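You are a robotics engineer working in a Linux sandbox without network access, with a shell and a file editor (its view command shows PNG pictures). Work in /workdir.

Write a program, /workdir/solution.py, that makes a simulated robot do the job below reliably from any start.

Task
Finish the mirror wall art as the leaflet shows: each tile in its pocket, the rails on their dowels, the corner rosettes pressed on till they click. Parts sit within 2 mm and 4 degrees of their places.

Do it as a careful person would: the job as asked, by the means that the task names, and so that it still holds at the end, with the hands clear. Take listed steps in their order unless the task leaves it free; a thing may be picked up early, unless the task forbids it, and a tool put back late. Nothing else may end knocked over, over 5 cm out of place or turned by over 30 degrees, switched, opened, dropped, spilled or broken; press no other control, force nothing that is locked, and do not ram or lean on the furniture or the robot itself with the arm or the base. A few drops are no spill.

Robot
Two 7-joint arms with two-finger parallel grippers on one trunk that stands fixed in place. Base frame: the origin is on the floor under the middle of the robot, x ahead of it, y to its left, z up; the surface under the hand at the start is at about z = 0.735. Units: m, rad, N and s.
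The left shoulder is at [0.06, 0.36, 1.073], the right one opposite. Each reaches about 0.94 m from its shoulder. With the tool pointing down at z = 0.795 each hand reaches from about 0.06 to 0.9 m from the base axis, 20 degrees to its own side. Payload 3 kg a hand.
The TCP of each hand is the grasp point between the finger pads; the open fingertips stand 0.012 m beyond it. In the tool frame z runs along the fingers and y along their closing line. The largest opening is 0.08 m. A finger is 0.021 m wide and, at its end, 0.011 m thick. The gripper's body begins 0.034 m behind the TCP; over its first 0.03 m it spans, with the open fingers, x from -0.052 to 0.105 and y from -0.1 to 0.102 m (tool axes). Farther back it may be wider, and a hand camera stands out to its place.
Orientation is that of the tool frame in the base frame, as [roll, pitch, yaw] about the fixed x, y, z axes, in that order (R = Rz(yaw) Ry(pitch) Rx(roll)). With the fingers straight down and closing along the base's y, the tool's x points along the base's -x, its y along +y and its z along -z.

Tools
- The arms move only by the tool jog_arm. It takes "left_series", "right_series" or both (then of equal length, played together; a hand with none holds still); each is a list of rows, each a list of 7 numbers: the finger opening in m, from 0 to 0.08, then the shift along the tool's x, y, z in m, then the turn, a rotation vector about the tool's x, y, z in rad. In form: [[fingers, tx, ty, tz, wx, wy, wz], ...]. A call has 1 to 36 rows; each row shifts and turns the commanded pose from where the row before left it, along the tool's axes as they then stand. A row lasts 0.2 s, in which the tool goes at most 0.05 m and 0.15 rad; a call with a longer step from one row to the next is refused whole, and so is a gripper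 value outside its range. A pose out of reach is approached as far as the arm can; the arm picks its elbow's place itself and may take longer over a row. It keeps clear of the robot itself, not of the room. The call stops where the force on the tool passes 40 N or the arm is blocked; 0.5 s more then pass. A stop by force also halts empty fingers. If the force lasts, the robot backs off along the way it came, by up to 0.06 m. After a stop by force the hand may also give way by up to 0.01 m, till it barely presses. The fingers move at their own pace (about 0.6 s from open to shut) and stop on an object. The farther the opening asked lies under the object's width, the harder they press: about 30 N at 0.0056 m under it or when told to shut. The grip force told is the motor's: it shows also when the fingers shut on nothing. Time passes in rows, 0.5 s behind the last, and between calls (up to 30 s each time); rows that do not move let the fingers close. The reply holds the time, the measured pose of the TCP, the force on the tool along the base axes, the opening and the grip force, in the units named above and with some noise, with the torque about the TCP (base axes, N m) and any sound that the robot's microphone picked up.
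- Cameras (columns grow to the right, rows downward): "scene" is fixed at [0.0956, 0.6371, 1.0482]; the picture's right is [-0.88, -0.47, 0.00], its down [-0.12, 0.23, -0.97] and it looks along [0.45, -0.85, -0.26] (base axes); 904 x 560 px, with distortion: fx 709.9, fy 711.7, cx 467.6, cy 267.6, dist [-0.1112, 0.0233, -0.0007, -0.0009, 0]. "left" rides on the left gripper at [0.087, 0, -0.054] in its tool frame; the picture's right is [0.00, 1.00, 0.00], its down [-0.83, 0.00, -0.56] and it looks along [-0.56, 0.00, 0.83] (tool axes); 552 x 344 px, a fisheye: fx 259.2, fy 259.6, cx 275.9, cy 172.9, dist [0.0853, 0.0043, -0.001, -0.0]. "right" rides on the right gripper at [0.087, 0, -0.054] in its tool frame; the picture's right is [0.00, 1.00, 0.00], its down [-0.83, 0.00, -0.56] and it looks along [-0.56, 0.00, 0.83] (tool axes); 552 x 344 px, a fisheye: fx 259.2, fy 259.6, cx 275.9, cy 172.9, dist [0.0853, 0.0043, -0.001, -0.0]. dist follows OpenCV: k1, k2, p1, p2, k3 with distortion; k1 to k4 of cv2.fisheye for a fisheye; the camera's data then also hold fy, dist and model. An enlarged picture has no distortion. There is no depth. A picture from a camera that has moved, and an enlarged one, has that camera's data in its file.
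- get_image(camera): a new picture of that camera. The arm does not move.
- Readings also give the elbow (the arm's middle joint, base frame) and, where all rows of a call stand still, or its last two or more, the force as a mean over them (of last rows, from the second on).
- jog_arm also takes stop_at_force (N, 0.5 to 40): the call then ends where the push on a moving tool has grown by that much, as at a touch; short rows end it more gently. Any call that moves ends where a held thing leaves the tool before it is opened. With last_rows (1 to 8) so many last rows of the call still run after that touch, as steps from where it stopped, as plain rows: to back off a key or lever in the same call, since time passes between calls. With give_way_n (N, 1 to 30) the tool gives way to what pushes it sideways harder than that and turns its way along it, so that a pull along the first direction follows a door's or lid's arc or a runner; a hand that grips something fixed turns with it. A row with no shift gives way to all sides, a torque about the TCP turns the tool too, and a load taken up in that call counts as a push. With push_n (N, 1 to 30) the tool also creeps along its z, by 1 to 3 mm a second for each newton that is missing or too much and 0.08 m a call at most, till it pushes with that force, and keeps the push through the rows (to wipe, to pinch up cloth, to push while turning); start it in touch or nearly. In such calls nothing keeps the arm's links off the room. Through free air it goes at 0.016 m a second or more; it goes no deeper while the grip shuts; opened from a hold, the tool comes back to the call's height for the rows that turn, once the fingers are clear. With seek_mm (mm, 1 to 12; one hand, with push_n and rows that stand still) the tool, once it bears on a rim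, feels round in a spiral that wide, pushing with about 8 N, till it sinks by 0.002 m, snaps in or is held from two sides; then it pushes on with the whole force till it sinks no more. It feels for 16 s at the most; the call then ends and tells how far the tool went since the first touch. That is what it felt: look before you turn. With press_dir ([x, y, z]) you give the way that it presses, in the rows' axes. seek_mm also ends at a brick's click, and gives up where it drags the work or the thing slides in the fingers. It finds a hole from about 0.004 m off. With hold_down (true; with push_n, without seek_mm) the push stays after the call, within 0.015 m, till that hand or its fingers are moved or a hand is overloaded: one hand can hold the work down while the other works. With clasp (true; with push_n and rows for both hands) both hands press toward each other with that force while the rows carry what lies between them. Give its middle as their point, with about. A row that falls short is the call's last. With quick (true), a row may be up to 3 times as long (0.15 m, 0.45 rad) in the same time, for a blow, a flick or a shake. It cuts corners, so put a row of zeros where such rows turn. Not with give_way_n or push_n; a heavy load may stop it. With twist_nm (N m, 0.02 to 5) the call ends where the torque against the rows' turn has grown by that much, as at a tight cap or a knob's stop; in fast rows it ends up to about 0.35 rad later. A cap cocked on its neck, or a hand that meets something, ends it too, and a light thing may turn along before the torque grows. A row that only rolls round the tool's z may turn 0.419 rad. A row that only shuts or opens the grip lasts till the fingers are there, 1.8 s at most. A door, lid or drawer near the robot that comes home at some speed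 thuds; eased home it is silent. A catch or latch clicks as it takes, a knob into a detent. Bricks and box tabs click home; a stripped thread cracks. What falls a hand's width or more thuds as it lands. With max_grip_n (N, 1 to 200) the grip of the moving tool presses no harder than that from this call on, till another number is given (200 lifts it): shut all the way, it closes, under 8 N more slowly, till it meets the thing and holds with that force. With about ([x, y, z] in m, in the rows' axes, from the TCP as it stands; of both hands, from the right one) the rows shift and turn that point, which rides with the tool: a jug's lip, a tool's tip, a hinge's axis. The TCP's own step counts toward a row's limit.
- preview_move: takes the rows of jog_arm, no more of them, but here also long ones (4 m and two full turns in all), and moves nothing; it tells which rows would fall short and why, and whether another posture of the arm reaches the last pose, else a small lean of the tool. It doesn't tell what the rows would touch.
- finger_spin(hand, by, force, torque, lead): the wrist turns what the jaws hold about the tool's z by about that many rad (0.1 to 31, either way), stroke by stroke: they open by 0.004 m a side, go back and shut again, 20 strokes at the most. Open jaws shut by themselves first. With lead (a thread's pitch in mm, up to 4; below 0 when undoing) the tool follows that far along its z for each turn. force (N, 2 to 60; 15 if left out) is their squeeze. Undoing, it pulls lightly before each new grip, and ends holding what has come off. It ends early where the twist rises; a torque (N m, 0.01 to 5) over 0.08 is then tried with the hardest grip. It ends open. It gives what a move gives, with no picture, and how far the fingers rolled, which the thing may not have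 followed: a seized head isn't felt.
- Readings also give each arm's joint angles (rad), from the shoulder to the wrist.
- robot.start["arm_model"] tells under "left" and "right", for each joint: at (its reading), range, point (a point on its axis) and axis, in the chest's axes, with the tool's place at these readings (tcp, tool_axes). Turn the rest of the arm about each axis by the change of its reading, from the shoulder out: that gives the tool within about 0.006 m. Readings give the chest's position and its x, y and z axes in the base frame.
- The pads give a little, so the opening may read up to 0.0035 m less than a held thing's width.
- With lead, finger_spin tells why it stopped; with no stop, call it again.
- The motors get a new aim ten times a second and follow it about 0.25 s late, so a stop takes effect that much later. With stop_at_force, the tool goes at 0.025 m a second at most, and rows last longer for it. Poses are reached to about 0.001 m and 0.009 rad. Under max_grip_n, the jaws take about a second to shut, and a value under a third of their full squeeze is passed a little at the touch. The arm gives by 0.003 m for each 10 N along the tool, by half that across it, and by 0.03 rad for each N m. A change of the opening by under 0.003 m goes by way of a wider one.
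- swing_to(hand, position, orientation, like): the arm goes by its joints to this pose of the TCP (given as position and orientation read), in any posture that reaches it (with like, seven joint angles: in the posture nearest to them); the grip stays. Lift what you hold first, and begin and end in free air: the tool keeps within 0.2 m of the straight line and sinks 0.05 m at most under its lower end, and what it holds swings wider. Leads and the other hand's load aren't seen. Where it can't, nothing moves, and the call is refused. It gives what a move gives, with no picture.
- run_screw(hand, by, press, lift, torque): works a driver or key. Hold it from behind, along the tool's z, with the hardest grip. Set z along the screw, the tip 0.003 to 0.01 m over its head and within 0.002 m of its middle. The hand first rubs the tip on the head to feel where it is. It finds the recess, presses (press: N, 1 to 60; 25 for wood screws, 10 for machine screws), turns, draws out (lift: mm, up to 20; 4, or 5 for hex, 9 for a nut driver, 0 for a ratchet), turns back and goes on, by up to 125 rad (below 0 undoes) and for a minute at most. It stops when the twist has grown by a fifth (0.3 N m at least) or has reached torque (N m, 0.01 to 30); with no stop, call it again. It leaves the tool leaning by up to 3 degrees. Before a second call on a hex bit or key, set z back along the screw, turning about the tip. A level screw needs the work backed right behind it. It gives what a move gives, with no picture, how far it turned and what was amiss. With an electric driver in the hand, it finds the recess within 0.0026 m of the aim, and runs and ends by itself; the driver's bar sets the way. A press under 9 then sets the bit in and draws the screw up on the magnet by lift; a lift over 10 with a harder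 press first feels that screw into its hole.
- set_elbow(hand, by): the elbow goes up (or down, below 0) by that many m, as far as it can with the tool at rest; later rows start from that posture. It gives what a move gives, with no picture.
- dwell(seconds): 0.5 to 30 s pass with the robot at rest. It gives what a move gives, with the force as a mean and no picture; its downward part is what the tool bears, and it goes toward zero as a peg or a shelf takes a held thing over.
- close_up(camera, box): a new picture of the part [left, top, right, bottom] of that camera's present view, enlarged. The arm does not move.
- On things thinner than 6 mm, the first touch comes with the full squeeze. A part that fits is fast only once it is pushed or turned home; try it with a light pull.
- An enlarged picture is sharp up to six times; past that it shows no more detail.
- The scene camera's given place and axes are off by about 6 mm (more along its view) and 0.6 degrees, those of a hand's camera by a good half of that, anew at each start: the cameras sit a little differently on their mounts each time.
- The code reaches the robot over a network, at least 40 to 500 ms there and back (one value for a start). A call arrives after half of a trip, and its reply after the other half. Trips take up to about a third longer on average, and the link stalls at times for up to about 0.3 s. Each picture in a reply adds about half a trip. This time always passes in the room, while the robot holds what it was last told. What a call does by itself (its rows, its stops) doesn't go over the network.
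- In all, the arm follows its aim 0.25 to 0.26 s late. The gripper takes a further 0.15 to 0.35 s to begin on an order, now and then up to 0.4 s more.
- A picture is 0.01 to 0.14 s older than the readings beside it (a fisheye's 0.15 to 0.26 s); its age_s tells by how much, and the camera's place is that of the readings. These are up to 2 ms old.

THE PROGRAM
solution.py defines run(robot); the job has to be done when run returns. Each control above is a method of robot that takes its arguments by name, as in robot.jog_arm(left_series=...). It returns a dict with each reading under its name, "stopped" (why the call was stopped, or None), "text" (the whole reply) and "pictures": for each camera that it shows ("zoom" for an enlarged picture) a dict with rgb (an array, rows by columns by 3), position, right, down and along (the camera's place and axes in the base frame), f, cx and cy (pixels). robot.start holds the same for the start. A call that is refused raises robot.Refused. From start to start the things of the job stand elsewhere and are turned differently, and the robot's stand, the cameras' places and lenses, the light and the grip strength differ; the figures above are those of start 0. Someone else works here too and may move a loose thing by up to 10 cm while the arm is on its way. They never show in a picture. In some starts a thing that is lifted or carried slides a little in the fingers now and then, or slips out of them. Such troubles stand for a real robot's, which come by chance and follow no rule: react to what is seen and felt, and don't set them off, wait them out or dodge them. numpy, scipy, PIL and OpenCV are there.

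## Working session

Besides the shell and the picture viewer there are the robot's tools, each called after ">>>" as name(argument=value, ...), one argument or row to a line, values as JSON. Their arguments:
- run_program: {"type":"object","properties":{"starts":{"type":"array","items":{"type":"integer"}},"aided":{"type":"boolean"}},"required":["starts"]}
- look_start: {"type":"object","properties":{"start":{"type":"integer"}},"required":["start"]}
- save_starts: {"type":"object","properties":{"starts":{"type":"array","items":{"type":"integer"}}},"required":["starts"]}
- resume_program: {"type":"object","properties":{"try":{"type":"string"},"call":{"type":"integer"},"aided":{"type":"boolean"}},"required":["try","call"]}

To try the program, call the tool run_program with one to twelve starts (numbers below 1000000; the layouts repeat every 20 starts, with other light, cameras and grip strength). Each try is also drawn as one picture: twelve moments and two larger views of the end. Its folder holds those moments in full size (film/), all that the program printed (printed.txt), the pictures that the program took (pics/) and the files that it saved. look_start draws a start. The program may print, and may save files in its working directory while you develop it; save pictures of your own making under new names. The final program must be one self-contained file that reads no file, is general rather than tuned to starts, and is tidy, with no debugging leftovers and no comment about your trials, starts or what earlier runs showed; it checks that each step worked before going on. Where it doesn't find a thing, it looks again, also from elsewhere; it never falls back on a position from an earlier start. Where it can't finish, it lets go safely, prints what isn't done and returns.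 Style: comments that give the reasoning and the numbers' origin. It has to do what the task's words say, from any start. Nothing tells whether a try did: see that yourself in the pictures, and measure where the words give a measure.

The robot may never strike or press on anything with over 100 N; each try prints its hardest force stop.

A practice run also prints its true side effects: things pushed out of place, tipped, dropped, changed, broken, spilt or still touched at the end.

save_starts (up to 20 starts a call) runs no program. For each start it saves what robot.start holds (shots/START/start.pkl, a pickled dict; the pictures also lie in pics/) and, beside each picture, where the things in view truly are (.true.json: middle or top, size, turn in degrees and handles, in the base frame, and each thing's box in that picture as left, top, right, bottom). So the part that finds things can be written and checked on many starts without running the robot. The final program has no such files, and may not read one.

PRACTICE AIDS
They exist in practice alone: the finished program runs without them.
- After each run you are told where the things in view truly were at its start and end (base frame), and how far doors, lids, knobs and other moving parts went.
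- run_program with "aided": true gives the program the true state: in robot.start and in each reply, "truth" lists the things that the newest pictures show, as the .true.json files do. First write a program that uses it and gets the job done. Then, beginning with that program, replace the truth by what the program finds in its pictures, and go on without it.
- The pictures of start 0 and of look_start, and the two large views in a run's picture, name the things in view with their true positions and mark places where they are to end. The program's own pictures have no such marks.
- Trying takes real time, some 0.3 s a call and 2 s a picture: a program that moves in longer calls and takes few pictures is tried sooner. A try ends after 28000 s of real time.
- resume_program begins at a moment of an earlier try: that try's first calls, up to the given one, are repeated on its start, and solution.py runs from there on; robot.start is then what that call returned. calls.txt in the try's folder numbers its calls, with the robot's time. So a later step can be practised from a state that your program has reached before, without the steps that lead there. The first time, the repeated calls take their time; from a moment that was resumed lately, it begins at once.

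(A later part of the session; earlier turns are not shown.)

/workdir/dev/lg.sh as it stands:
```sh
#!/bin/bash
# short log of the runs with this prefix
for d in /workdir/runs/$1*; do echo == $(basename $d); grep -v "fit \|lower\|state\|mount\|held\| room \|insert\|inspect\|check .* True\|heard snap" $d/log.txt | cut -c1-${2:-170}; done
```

>>> run_program(
  starts=[54,48,51,53,42,49],
  aided=true,
)

```text
start 54: the program ran to its end; ended at 1328 s after 629 calls; force stops 0; side effects: none; picture: runs/034_start54/film.png
truly, at the start (base frame, m): painted art panel middle [0.375, -0.18, 0.745], turned -90.0 degrees; gold mirror tile middle [0.453, 0.253, 0.742], turned 60.0 degrees; black mirror tile middle [0.386, 0.275, 0.742], turned 78.0 degrees; silver mirror tile middle [0.242, 0.276, 0.742], turned 158.0 degrees; silver mirror tile middle [0.385, 0.103, 0.742], turned 57.0 degrees; gold mirror tile middle [0.447, 0.139, 0.742], turned 83.0 degrees; silver mirror tile middle [0.296, 0.025, 0.742], turned -168.0 degrees; black mirror tile middle [0.674, 0.097, 0.742], turned 103.0 degrees; black mirror tile middle [0.351, 0.196, 0.742], turned 1.0 degrees; silver mirror tile middle [0.426, 0.03, 0.742], turned -168.0 degrees; gold mirror tile middle [0.259, 0.106, 0.742], turned 136.0 degrees; long frame rail middle [0.392, -0.389, 0.746], turned 1.0 degrees; long frame rail middle [0.377, -0.433, 0.746], turned -1.0 degrees; short frame rail middle [0.228, -0.433, 0.746], turned -91.0 degrees; short frame rail middle [0.36, -0.516, 0.746], turned 11.0 degrees; corner rosette middle [0.575, 0.01, 0.754], turned -30.0 degrees
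truly, at the end (base frame, m): painted art panel middle [0.374, -0.179, 0.745], turned -90.0 degrees; gold mirror tile middle [0.399, -0.099, 0.758], turned -78.0 degrees; black mirror tile middle [0.408, -0.137, 0.758], turned -78.0 degrees; silver mirror tile middle [0.418, -0.181, 0.758], turned -78.0 degrees; silver mirror tile middle [0.357, -0.105, 0.758], turned -78.0 degrees; gold mirror tile middle [0.368, -0.152, 0.758], turned -78.0 degrees; silver mirror tile middle [0.38, -0.205, 0.758], turned -78.0 degrees; black mirror tile middle [0.39, -0.247, 0.758], turned -78.0 degrees; black mirror tile middle [0.328, -0.172, 0.758], turned -77.0 degrees; silver mirror tile middle [0.338, -0.219, 0.758], turned -78.0 degrees; gold mirror tile middle [0.347, -0.256, 0.758], turned -78.0 degrees; long frame rail middle [0.471, -0.178, 0.755], turned 90.0 degrees; long frame rail middle [0.278, -0.18, 0.755], turned 91.0 degrees; short frame rail middle [0.373, -0.044, 0.755], turned 0.0 degrees; short frame rail middle [0.376, -0.315, 0.755], turned 0.0 degrees; corner rosette middle [0.469, -0.043, 0.763], turned -30.0 degrees
The wall art is finished.

start 48: the program ran to its end; ended at 882 s after 514 calls; force stops 1, the hardest at 40 N; side effects: none; picture: runs/034_start48/film.png
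truly, at the start (base frame, m): painted art panel middle [0.555, -0.289, 0.745], turned -88.0 degrees; gold mirror tile middle [0.697, 0.117, 0.742], turned -25.0 degrees; black mirror tile middle [0.664, -0.046, 0.742], turned 164.0 degrees; silver mirror tile middle [0.858, 0.022, 0.742], turned -170.0 degrees; silver mirror tile middle [0.741, 0.005, 0.742], turned -115.0 degrees; gold mirror tile middle [0.55, 0.002, 0.742], turned 86.0 degrees; silver mirror tile middle [0.603, 0.069, 0.742], turned 174.0 degrees; black mirror tile middle [0.464, 0.091, 0.742], turned -104.0 degrees; black mirror tile middle [0.527, 0.178, 0.742], turned -146.0 degrees; silver mirror tile middle [0.562, -0.076, 0.742], turned -179.0 degrees; gold mirror tile middle [0.532, 0.089, 0.742], turned 122.0 degrees; long frame rail middle [0.626, -0.475, 0.746], turned -1.0 degrees; long frame rail middle [0.632, -0.53, 0.746], turned -3.0 degrees; short frame rail middle [0.635, -0.58, 0.746], turned 6.0 degrees; short frame rail middle [0.605, -0.63, 0.746], turned 2.0 degrees; corner rosette middle [0.715, -0.238, 0.754], turned 88.0 degrees
truly, at the end (base frame, m): painted art panel middle [0.554, -0.289, 0.745], turned -87.0 degrees; gold mirror tile middle [0.576, -0.208, 0.758], turned -75.0 degrees; black mirror tile middle [0.586, -0.245, 0.758], turned -75.0 degrees; silver mirror tile middle [0.599, -0.29, 0.758], turned -75.0 degrees; silver mirror tile middle [0.534, -0.214, 0.758], turned -75.0 degrees; gold mirror tile middle [0.548, -0.261, 0.758], turned -75.0 degrees; silver mirror tile middle [0.562, -0.315, 0.758], turned -75.0 degrees; black mirror tile middle [0.573, -0.357, 0.758], turned -75.0 degrees; black mirror tile middle [0.508, -0.284, 0.758],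 turned -75.0 degrees; silver mirror tile middle [0.52, -0.33, 0.758], turned -75.0 degrees; gold mirror tile middle [0.53, -0.366, 0.758], turned -75.0 degrees; long frame rail middle [0.459, -0.294, 0.755], turned 93.0 degrees; long frame rail middle [0.65, -0.284, 0.755], turned 93.0 degrees; short frame rail middle [0.562, -0.424, 0.755], turned 3.0 degrees; short frame rail middle [0.547, -0.153, 0.755], turned 3.0 degrees; corner rosette middle [0.465, -0.429, 0.763], turned 46.0 degrees
Looking again: the right arm stopped in row 1 (right hand): the force on the tool passed its limit at 40 N (the readings are from after the stop); the commanded pose is now the measured one.
The wall art is finished.

start 51: the program ran to its end; ended at 987 s after 494 calls; force stops 0; side effects: none; picture: runs/034_start51/film.png
truly, at the start (base frame, m): painted art panel middle [0.362, -0.19, 0.745], turned -88.0 degrees; gold mirror tile middle [0.416, 0.263, 0.742], turned 179.0 degrees; black mirror tile middle [0.23, 0.017, 0.742], turned -108.0 degrees; silver mirror tile middle [0.294, 0.07, 0.742], turned 92.0 degrees; silver mirror tile middle [0.354, 0.095, 0.742], turned -30.0 degrees; gold mirror tile middle [0.37, 0.176, 0.742], turned 42.0 degrees; silver mirror tile middle [0.562, 0.172, 0.742], turned 66.0 degrees; black mirror tile middle [0.567, -0.018, 0.742], turned -162.0 degrees; black mirror tile middle [0.495, 0.093, 0.742], turned 139.0 degrees; silver mirror tile middle [0.455, 0.184, 0.742], turned -91.0 degrees; gold mirror tile middle [0.643, 0.09, 0.742], turned -55.0 degrees; long frame rail middle [0.351, -0.378, 0.746], turned -1.0 degrees; long frame rail middle [0.414, -0.421, 0.746], turned 1.0 degrees; short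 frame rail middle [0.315, -0.48, 0.746], turned -6.0 degrees; short frame rail middle [0.314, -0.56, 0.746], turned -3.0 degrees; corner rosette middle [0.292, 0.0, 0.754], turned -1.0 degrees
truly, at the end (base frame, m): painted art panel middle [0.361, -0.19, 0.745], turned -88.0 degrees; gold mirror tile middle [0.384, -0.109, 0.758], turned -76.0 degrees; black mirror tile middle [0.393, -0.146, 0.758], turned -75.0 degrees; silver mirror tile middle [0.405, -0.191, 0.758], turned -76.0 degrees; silver mirror tile middle [0.342, -0.116, 0.758], turned -76.0 degrees; gold mirror tile middle [0.355, -0.162, 0.758], turned -76.0 degrees; silver mirror tile middle [0.369, -0.216, 0.758], turned -76.0 degrees; black mirror tile middle [0.378, -0.259, 0.758], turned -76.0 degrees; black mirror tile middle [0.315, -0.185, 0.758], turned -76.0 degrees; silver mirror tile middle [0.327, -0.23, 0.758], turned -76.0 degrees; gold mirror tile middle [0.336, -0.268, 0.758], turned -76.0 degrees; long frame rail middle [0.457, -0.186, 0.755], turned 93.0 degrees; long frame rail middle [0.265, -0.194, 0.755], turned 92.0 degrees; short frame rail middle [0.366, -0.326, 0.755], turned 2.0 degrees; short frame rail middle [0.355, -0.054, 0.755], turned 2.0 degrees; corner rosette middle [0.26, -0.058, 0.763], turned 2.0 degrees
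The wall art is finished.

start 53: the program ran to its end; ended at 921 s after 496 calls; force stops 0; side effects: none; picture: runs/034_start53/film.png
truly, at the start (base frame, m): painted art panel middle [0.351, -0.175, 0.745], turned -90.0 degrees; gold mirror tile middle [0.44, 0.011, 0.742], turned -24.0 degrees; black mirror tile middle [0.506, -0.19, 0.742], turned -10.0 degrees; silver mirror tile middle [0.538, 0.116, 0.742], turned -132.0 degrees; silver mirror tile middle [0.26, 0.1, 0.742], turned 66.0 degrees; gold mirror tile middle [0.444, 0.065, 0.742], turned 2.0 degrees; silver mirror tile middle [0.334, 0.17, 0.742], turned -150.0 degrees; black mirror tile middle [0.598, 0.19, 0.742], turned 86.0 degrees; black mirror tile middle [0.282, 0.277, 0.742], turned 109.0 degrees; silver mirror tile middle [0.356, 0.052, 0.742], turned -150.0 degrees; gold mirror tile middle [0.413, 0.231, 0.742], turned 173.0 degrees; long frame rail middle [0.383, -0.375, 0.746], turned 5.0 degrees; long frame rail middle [0.39, -0.433, 0.746], turned 0.0 degrees; short frame rail middle [0.332, -0.488, 0.746], turned 3.0 degrees; short frame rail middle [0.381, -0.554, 0.746], turned 18.0 degrees; corner rosette middle [0.513, 0.18, 0.754], turned 3.0 degrees
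truly, at the end (base frame, m): painted art panel middle [0.352, -0.175, 0.745], turned -90.0 degrees; gold mirror tile middle [0.377, -0.095, 0.758], turned -78.0 degrees; black mirror tile middle [0.385, -0.133, 0.758], turned -78.0 degrees; silver mirror tile middle [0.395, -0.178, 0.758], turned -78.0 degrees; silver mirror tile middle [0.336, -0.1, 0.758], turned -78.0 degrees; gold mirror tile middle [0.346, -0.147, 0.758], turned -78.0 degrees; silver mirror tile middle [0.358, -0.202, 0.758], turned -78.0 degrees; black mirror tile middle [0.367, -0.244, 0.758], turned -78.0 degrees; black mirror tile middle [0.306, -0.169, 0.758], turned -78.0 degrees; silver mirror tile middle [0.317, -0.214, 0.758], turned -78.0 degrees; gold mirror tile middle [0.324, -0.253, 0.758], turned -78.0 degrees; long frame rail middle [0.448, -0.176, 0.755], turned 90.0 degrees; long frame rail middle [0.255, -0.176, 0.755], turned 90.0 degrees; short frame rail middle [0.351, -0.311, 0.755], turned 0.0 degrees; short frame rail middle [0.352, -0.04, 0.755], turned 0.0 degrees; corner rosette middle [0.448, -0.311, 0.763], turned -42.0 degrees
The wall art is finished.

start 42: the program ran to its end; ended at 947 s after 501 calls; force stops 0; side effects: none; picture: runs/034_start42/film.png
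truly, at the start (base frame, m): painted art panel middle [0.52, -0.246, 0.745], turned -91.0 degrees; gold mirror tile middle [0.56, 0.038, 0.742], turned 77.0 degrees; black mirror tile middle [0.526, 0.158, 0.742], turned -17.0 degrees; silver mirror tile middle [0.743, 0.126, 0.742], turned 119.0 degrees; silver mirror tile middle [0.409, 0.055, 0.742], turned 97.0 degrees; gold mirror tile middle [0.415, 0.238, 0.742], turned -152.0 degrees; silver mirror tile middle [0.473, 0.059, 0.742], turned -129.0 degrees; black mirror tile middle [0.709, -0.053, 0.742], turned 150.0 degrees; black mirror tile middle [0.39, 0.152, 0.742], turned 126.0 degrees; silver mirror tile middle [0.732, 0.06, 0.742], turned -153.0 degrees; gold mirror tile middle [0.45, -0.041, 0.742], turned -28.0 degrees; long frame rail middle [0.532, -0.424, 0.746], turned 0.0 degrees; long frame rail middle [0.567, -0.473, 0.746], turned -5.0 degrees; short frame rail middle [0.546, -0.556, 0.746], turned 0.0 degrees; short frame rail middle [0.539, -0.612, 0.746], turned 8.0 degrees; corner rosette middle [0.639, 0.024, 0.754], turned 89.0 degrees
truly, at the end (base frame, m): painted art panel middle [0.521, -0.246, 0.745], turned -91.0 degrees; gold mirror tile middle [0.548, -0.166, 0.758], turned -79.0 degrees; black mirror tile middle [0.555, -0.203, 0.758], turned -78.0 degrees; silver mirror tile middle [0.564, -0.248, 0.758], turned -79.0 degrees; silver mirror tile middle [0.506, -0.171, 0.758], turned -79.0 degrees; gold mirror tile middle [0.515, -0.218, 0.758], turned -79.0 degrees; silver mirror tile middle [0.527, -0.272, 0.758], turned -79.0 degrees; black mirror tile middle [0.536, -0.316, 0.758], turned -79.0 degrees; black mirror tile middle [0.476, -0.238, 0.758], turned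 -79.0 degrees; silver mirror tile middle [0.484, -0.286, 0.758], turned -79.0 degrees; gold mirror tile middle [0.493, -0.322, 0.758], turned -79.0 degrees; long frame rail middle [0.425, -0.245, 0.755], turned 89.0 degrees; long frame rail middle [0.618, -0.247, 0.755], turned 89.0 degrees; short frame rail middle [0.52, -0.382, 0.755], turned -1.0 degrees; short frame rail middle [0.523, -0.11, 0.755], turned 0.0 degrees; corner rosette middle [0.427, -0.109, 0.763], turned 88.0 degrees
Looking again: the short rail has slipped out of the hand.
The wall art is finished.

start 49: the program ran to its end; ended at 1725 s after 1017 calls; force stops 0; side effects: none; picture: runs/034_start49/film.png
truly, at the start (base frame, m): painted art panel middle [0.436, -0.238, 0.745], turned -90.0 degrees; gold mirror tile middle [0.494, 0.201, 0.742], turned -105.0 degrees; black mirror tile middle [0.5, 0.004, 0.742], turned 122.0 degrees; silver mirror tile middle [0.535, 0.131, 0.742], turned 180.0 degrees; silver mirror tile middle [0.328, 0.162, 0.742], turned -111.0 degrees; gold mirror tile middle [0.358, 0.052, 0.742], turned 98.0 degrees; silver mirror tile middle [0.433, 0.165, 0.742], turned -53.0 degrees; black mirror tile middle [0.59, 0.053, 0.742], turned 40.0 degrees; black mirror tile middle [0.558, 0.22, 0.742], turned 107.0 degrees; silver mirror tile middle [0.427, -0.029, 0.742], turned -157.0 degrees; gold mirror tile middle [0.611, -0.051, 0.742], turned 176.0 degrees; long frame rail middle [0.415, -0.421, 0.746], turned -3.0 degrees; long frame rail middle [0.421, -0.484, 0.746], turned 6.0 degrees; short frame rail middle [0.431, -0.612, 0.746], turned 177.0 degrees; short frame rail middle [0.444, -0.549, 0.746], turned 10.0 degrees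; corner rosette middle [0.596, -0.128, 0.754], turned -16.0 degrees
truly, at the end (base frame, m): painted art panel middle [0.439, -0.238, 0.745], turned -90.0 degrees; gold mirror tile middle [0.465, -0.159, 0.758], turned -78.0 degrees; black mirror tile middle [0.473, -0.196, 0.758], turned -78.0 degrees; silver mirror tile middle [0.483, -0.24, 0.758], turned -78.0 degrees; silver mirror tile middle [0.422, -0.164, 0.758], turned -78.0 degrees; gold mirror tile middle [0.433, -0.21, 0.758], turned -78.0 degrees; silver mirror tile middle [0.445, -0.265, 0.758], turned -78.0 degrees; black mirror tile middle [0.454, -0.307, 0.758], turned -78.0 degrees; black mirror tile middle [0.394, -0.231, 0.758], turned -78.0 degrees; silver mirror tile middle [0.404, -0.279, 0.758], turned -78.0 degrees; gold mirror tile middle [0.411, -0.314, 0.758], turned -78.0 degrees; long frame rail middle [0.535, -0.239, 0.755], turned 90.0 degrees; long frame rail middle [0.343, -0.238, 0.755], turned 90.0 degrees; short frame rail middle [0.439, -0.103, 0.755], turned 180.0 degrees; short frame rail middle [0.438, -0.374, 0.755], turned 0.0 degrees; corner rosette middle [0.535, -0.102, 0.763], turned -17.0 degrees
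Looking again: the left camera's views of the panel do not agree.
Looking again: the left camera's views of the panel do not agree.
Looking again: the left camera's views of the panel do not agree.
Looking again: the left camera's views of the panel do not agree.
Looking again: the black tile 61 x 30 has been moved.
Looking again: the black tile 55 x 24 has been moved.
Looking again: the black tile 55 x 24 has been moved.
Looking again: the black tile 55 x 24 has been moved.
Looking again: the long rail does not go in.
The wall art is finished.
```

```bash
cd /workdir; dev/lg.sh 034 190 | grep -v "^[0-9]*s c[0-9]* take\|push True\|park\| swing\|survey\|s c[0-9]* drag " | cut -c1-200
```

```text
== 034_start42
346s c177 set_down left [660.0, 140.0, 735.0, -150.6]
598s c312 lean 0.3 4.0 [[0.546, -0.556, 0.746], 0.0, 0]
617s c317   dragged [[0.548, -0.457, 0.746], 0.0, 0]
650s c338 lean 0.95 -2.452 [[0.539, -0.612, 0.746], 8.0, 0]
669s c344   dragged [[0.526, -0.516, 0.746], 8.0, 0]
690s c354 TROUBLE the short rail has slipped out of the hand
755s c386 set_down right [580.0, -500.0, 735.0, 172.6]
860s c446   push False [0.5, 0.5, 21.4, -0.2, -0.1, -0.3]
== 034_start48
345s c188 set_down left [660.0, 60.0, 735.0, -169.8]
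496s c278    STOP stopped in row 1 (right hand): the force on the tool passed its limit at 40 N (the readings are from after the stop); the commanded pose is now the me [509.4, -285.1, 768.3
496s c278 TROUBLE the right arm stopped in row 1 (right hand): the force on the tool passed its limit at 40 N (the readings are from after the stop); the commanded pose is now the measured o
646s c364 lean 0.3 -0.243 [[0.605, -0.63, 0.746], 2.0, 0]
665s c370   dragged [[0.603, -0.528, 0.746], 2.0, 0]
692s c387   push False [-0.0, -0.2, 6.2, -0.3, 0.3, -0.0]
698s c392   push False [0.0, -0.1, 8.0, -0.3, 0.5, -0.1]
708s c401   push False [2.6, 0.2, 7.6, 0.2, 0.5, -0.1]
716s c408   push False [-3.7, 0.3, 11.6, -0.1, 0.1, 0.4]
790s c455   push False [-0.2, 0.8, 21.8, 0.2, -0.0, -0.2]
== 034_start49
73s c41 TROUBLE the left camera's views of the panel do not agree
131s c70 TROUBLE the left camera's views of the panel do not agree
196s c101 TROUBLE the left camera's views of the panel do not agree
254s c130 TROUBLE the left camera's views of the panel do not agree
354s c170 TROUBLE the black tile 61 x 30 has been moved
514s c256   push False [-0.6, -0.2, 3.1, -0.0, 0.0, -0.2]
520s c262   push False [-0.8, 0.3, 5.2, 0.1, -0.2, 0.1]
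564s c294   push False [0.6, 0.1, 5.1, -0.0, -0.2, 0.1]
612s c326   push False [0.4, 0.3, 3.9, 0.2, -0.2, 0.0]
619s c333   push False [0.6, -0.1, 4.1, 0.1, -0.1, -0.0]
625s c339   push False [1.8, -0.2, 5.4, -0.1, -0.1, -0.1]
672s c369   push False [-0.5, 0.2, 4.4, -0.1, 0.4, -0.2]
716s c401   push False [0.4, -0.3, 4.1, -0.1, 0.1, -0.1]
722s c407   push False [0.1, -0.0, 3.8, 0.0, -0.4, -0.1]
730s c415   push False [2.1, 0.4, 5.3, 0.3, -0.2, -0.1]
771s c443   push False [0.5, -0.7, 4.3, -0.1, 0.1, -0.0]
778s c449   push False [-0.1, -0.2, 4.7, 0.4, -0.2, 0.0]
784s c455   push False [2.3, -0.0, 5.1, -0.0, -0.0, 0.0]
839s c495 lean 0.2 3.552 [[0.558, 0.22, 0.742], 107.0, 0]
859s c500   dragged [[0.547, 0.187, 0.742], 109.0, 0]
869s c506 TROUBLE the black tile 55 x 24 has been moved
912s c525 lean 0.2 4.0 [[0.547, 0.187, 0.742], 109.0, 0]
932s c530   dragged [[0.543, 0.179, 0.742], 112.0, 0]
939s c536 TROUBLE the black tile 55 x 24 has been moved
980s c555 lean 0.2 4.0 [[0.543, 0.179, 0.742], 112.0, 0]
1001s c561   dragged [[0.538, 0.166, 0.742], 114.0, 0]
1008s c567 TROUBLE the black tile 55 x 24 has been moved
1063s c592 set_down right [538.3, 167.8, 735.0, 159.2]
1104s c615   push False [0.7, 0.0, 4.8, -0.2, -0.2, -0.0]
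1110s c621   push False [-0.3, 0.5, 4.0, 0.1, 0.2, -0.3]
1119s c629   push False [1.4, -0.4, 5.5, -0.1, 0.4, 0.2]
1165s c659   push False [-0.9, -0.5, 8.2, -0.4, -0.2, 0.1]
1171s c664   push False [-0.8, -0.0, 8.7, -0.0, 0.4, 0.3]
1178s c670   push False [2.2, 0.6, 8.8, -0.2, 0.4, 0.2]
1186s c676   push False [-1.6, -0.2, 7.5, 0.2, 0.2, 0.3]
1192s c682   push False [-0.4, 1.6, 9.4, -0.2, 0.2, 0.2]
1199s c687   push False [0.4, -1.1, 8.9, -0.0, -0.1, -0.1]
1206s c693   push False [4.4, 0.3, 8.1, -0.1, -0.1, 0.2]
1212s c698   push False [-3.7, -0.2, 8.3, -0.1, -0.1, 0.1]
1219s c703   push False [6.4, 0.1, 8.7, 0.4, 0.2, 0.0]
1227s c710   push False [-6.3, 0.6, 8.3, -0.0, 0.1, 0.0]
1229s c712 TROUBLE the long rail does not go in
1229s c712 set_down right [415.5, -421.6, 734.9, 177.0]
1282s c742   check ['seat7'] False
1354s c785   push False [-0.7, 0.8, 7.5, 0.1, -0.2, 0.2]
1361s c790   push False [-0.2, -0.1, 8.1, -0.3, -0.1, -0.0]
1366s c795   push False [2.1, 0.8, 12.1, 0.2, -0.2, 0.0]
1373s c800   push False [-2.4, 0.1, 5.4, -0.2, 0.0, 0.1]
1380s c807   push False [-0.4, 1.6, 8.5, -0.2, -0.1, 0.2]
1386s c812   push False [-0.0, -0.6, 7.7, 0.0, -0.2, 0.1]
1394s c819   push False [2.8, -0.4, 8.1, -0.0, -0.3, 0.0]
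1430s c841 lean 0.3 4.0 [[0.444, -0.549, 0.746], 10.0, 0]
1450s c848   dragged [[0.428, -0.451, 0.746], 10.0, 0]
1485s c871 lean 0.95 -0.73 [[0.431, -0.612, 0.746], 177.0, 0]
1510s c878   dragged [[0.438, -0.515, 0.746], 176.0, 0]
1650s c965   push False [0.3, -0.3, 21.6, -0.2, -0.1, 0.2]
== 034_start51
646s c317 lean 0.85 4.0 [[0.315, -0.48, 0.746], -6.0, 0]
664s c324   dragged [[0.32, -0.437, 0.746], -6.0, 0]
693s c340   push False [-0.5, 0.4, 10.5, 0.0, 0.2, -0.3]
700s c345   push False [0.3, 0.4, 8.2, -0.4, 0.0, -0.4]
708s c350   push False [2.3, 0.3, 8.2, 0.3, -0.1, 0.2]
727s c363 lean 0.95 -0.194 [[0.314, -0.56, 0.746], -3.0, 0]
753s c370   dragged [[0.319, -0.463, 0.746], -3.0, 0]
== 034_start53
231s c120 set_down right [580.0, 180.0, 735.0, 41.5]
629s c342 lean 0.7 4.0 [[0.332, -0.488, 0.746], 3.0, 0]
648s c348   dragged [[0.327, -0.391, 0.746], 3.0, 0]
695s c375 lean 0.95 2.062 [[0.381, -0.554, 0.746], 18.0, 0]
719s c381   dragged [[0.359, -0.484, 0.746], 19.0, 0]
880s c472    follow leeway 0.002 [0.6, -0.7, -0.5, 2.0, -0.3, 1.7, 0.2] miss 4.287
== 034_start54
158s c70   push False [-1.5, 1.3, 4.3, 0.0, 0.2, -0.1]
220s c103   push False [0.8, -0.0, 3.4, 0.2, -0.3, 0.0]
281s c133   push False [1.3, 0.6, 3.4, -0.0, -0.3, -0.1]
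324s c154 set_down left [673.5, 98.6, 735.0, 57.9]
501s c227    cannot follow right [417.0, -180.4, 807.0, -78.0] right hand would fall short: row 9, 10 (row 9: the arm would meet the robot's body; short by 0.033 m and 0.0 rad; another postu
539s c245   push False [-1.2, -0.5, 4.9, -0.0, 0.1, -0.0]
641s c297   push False [-1.0, -0.9, 4.0, -0.3, 0.5, -0.1]
908s c422 lean 0.7 4.0 [[0.228, -0.433, 0.746], -91.0, 0]
927s c429   dragged [[0.278, -0.434, 0.746], -92.0, 0]
1011s c461 lean 0.7 4.0 [[0.36, -0.516, 0.746], 11.0, 0]
1035s c470   dragged [[0.341, -0.418, 0.746], 11.0, 0]
1134s c522   push False [1.3, -0.5, 11.9, 0.2, -0.1, 0.1]
1241s c581   push False [0.7, 1.7, 11.8, 0.3, 0.0, 0.1]
```

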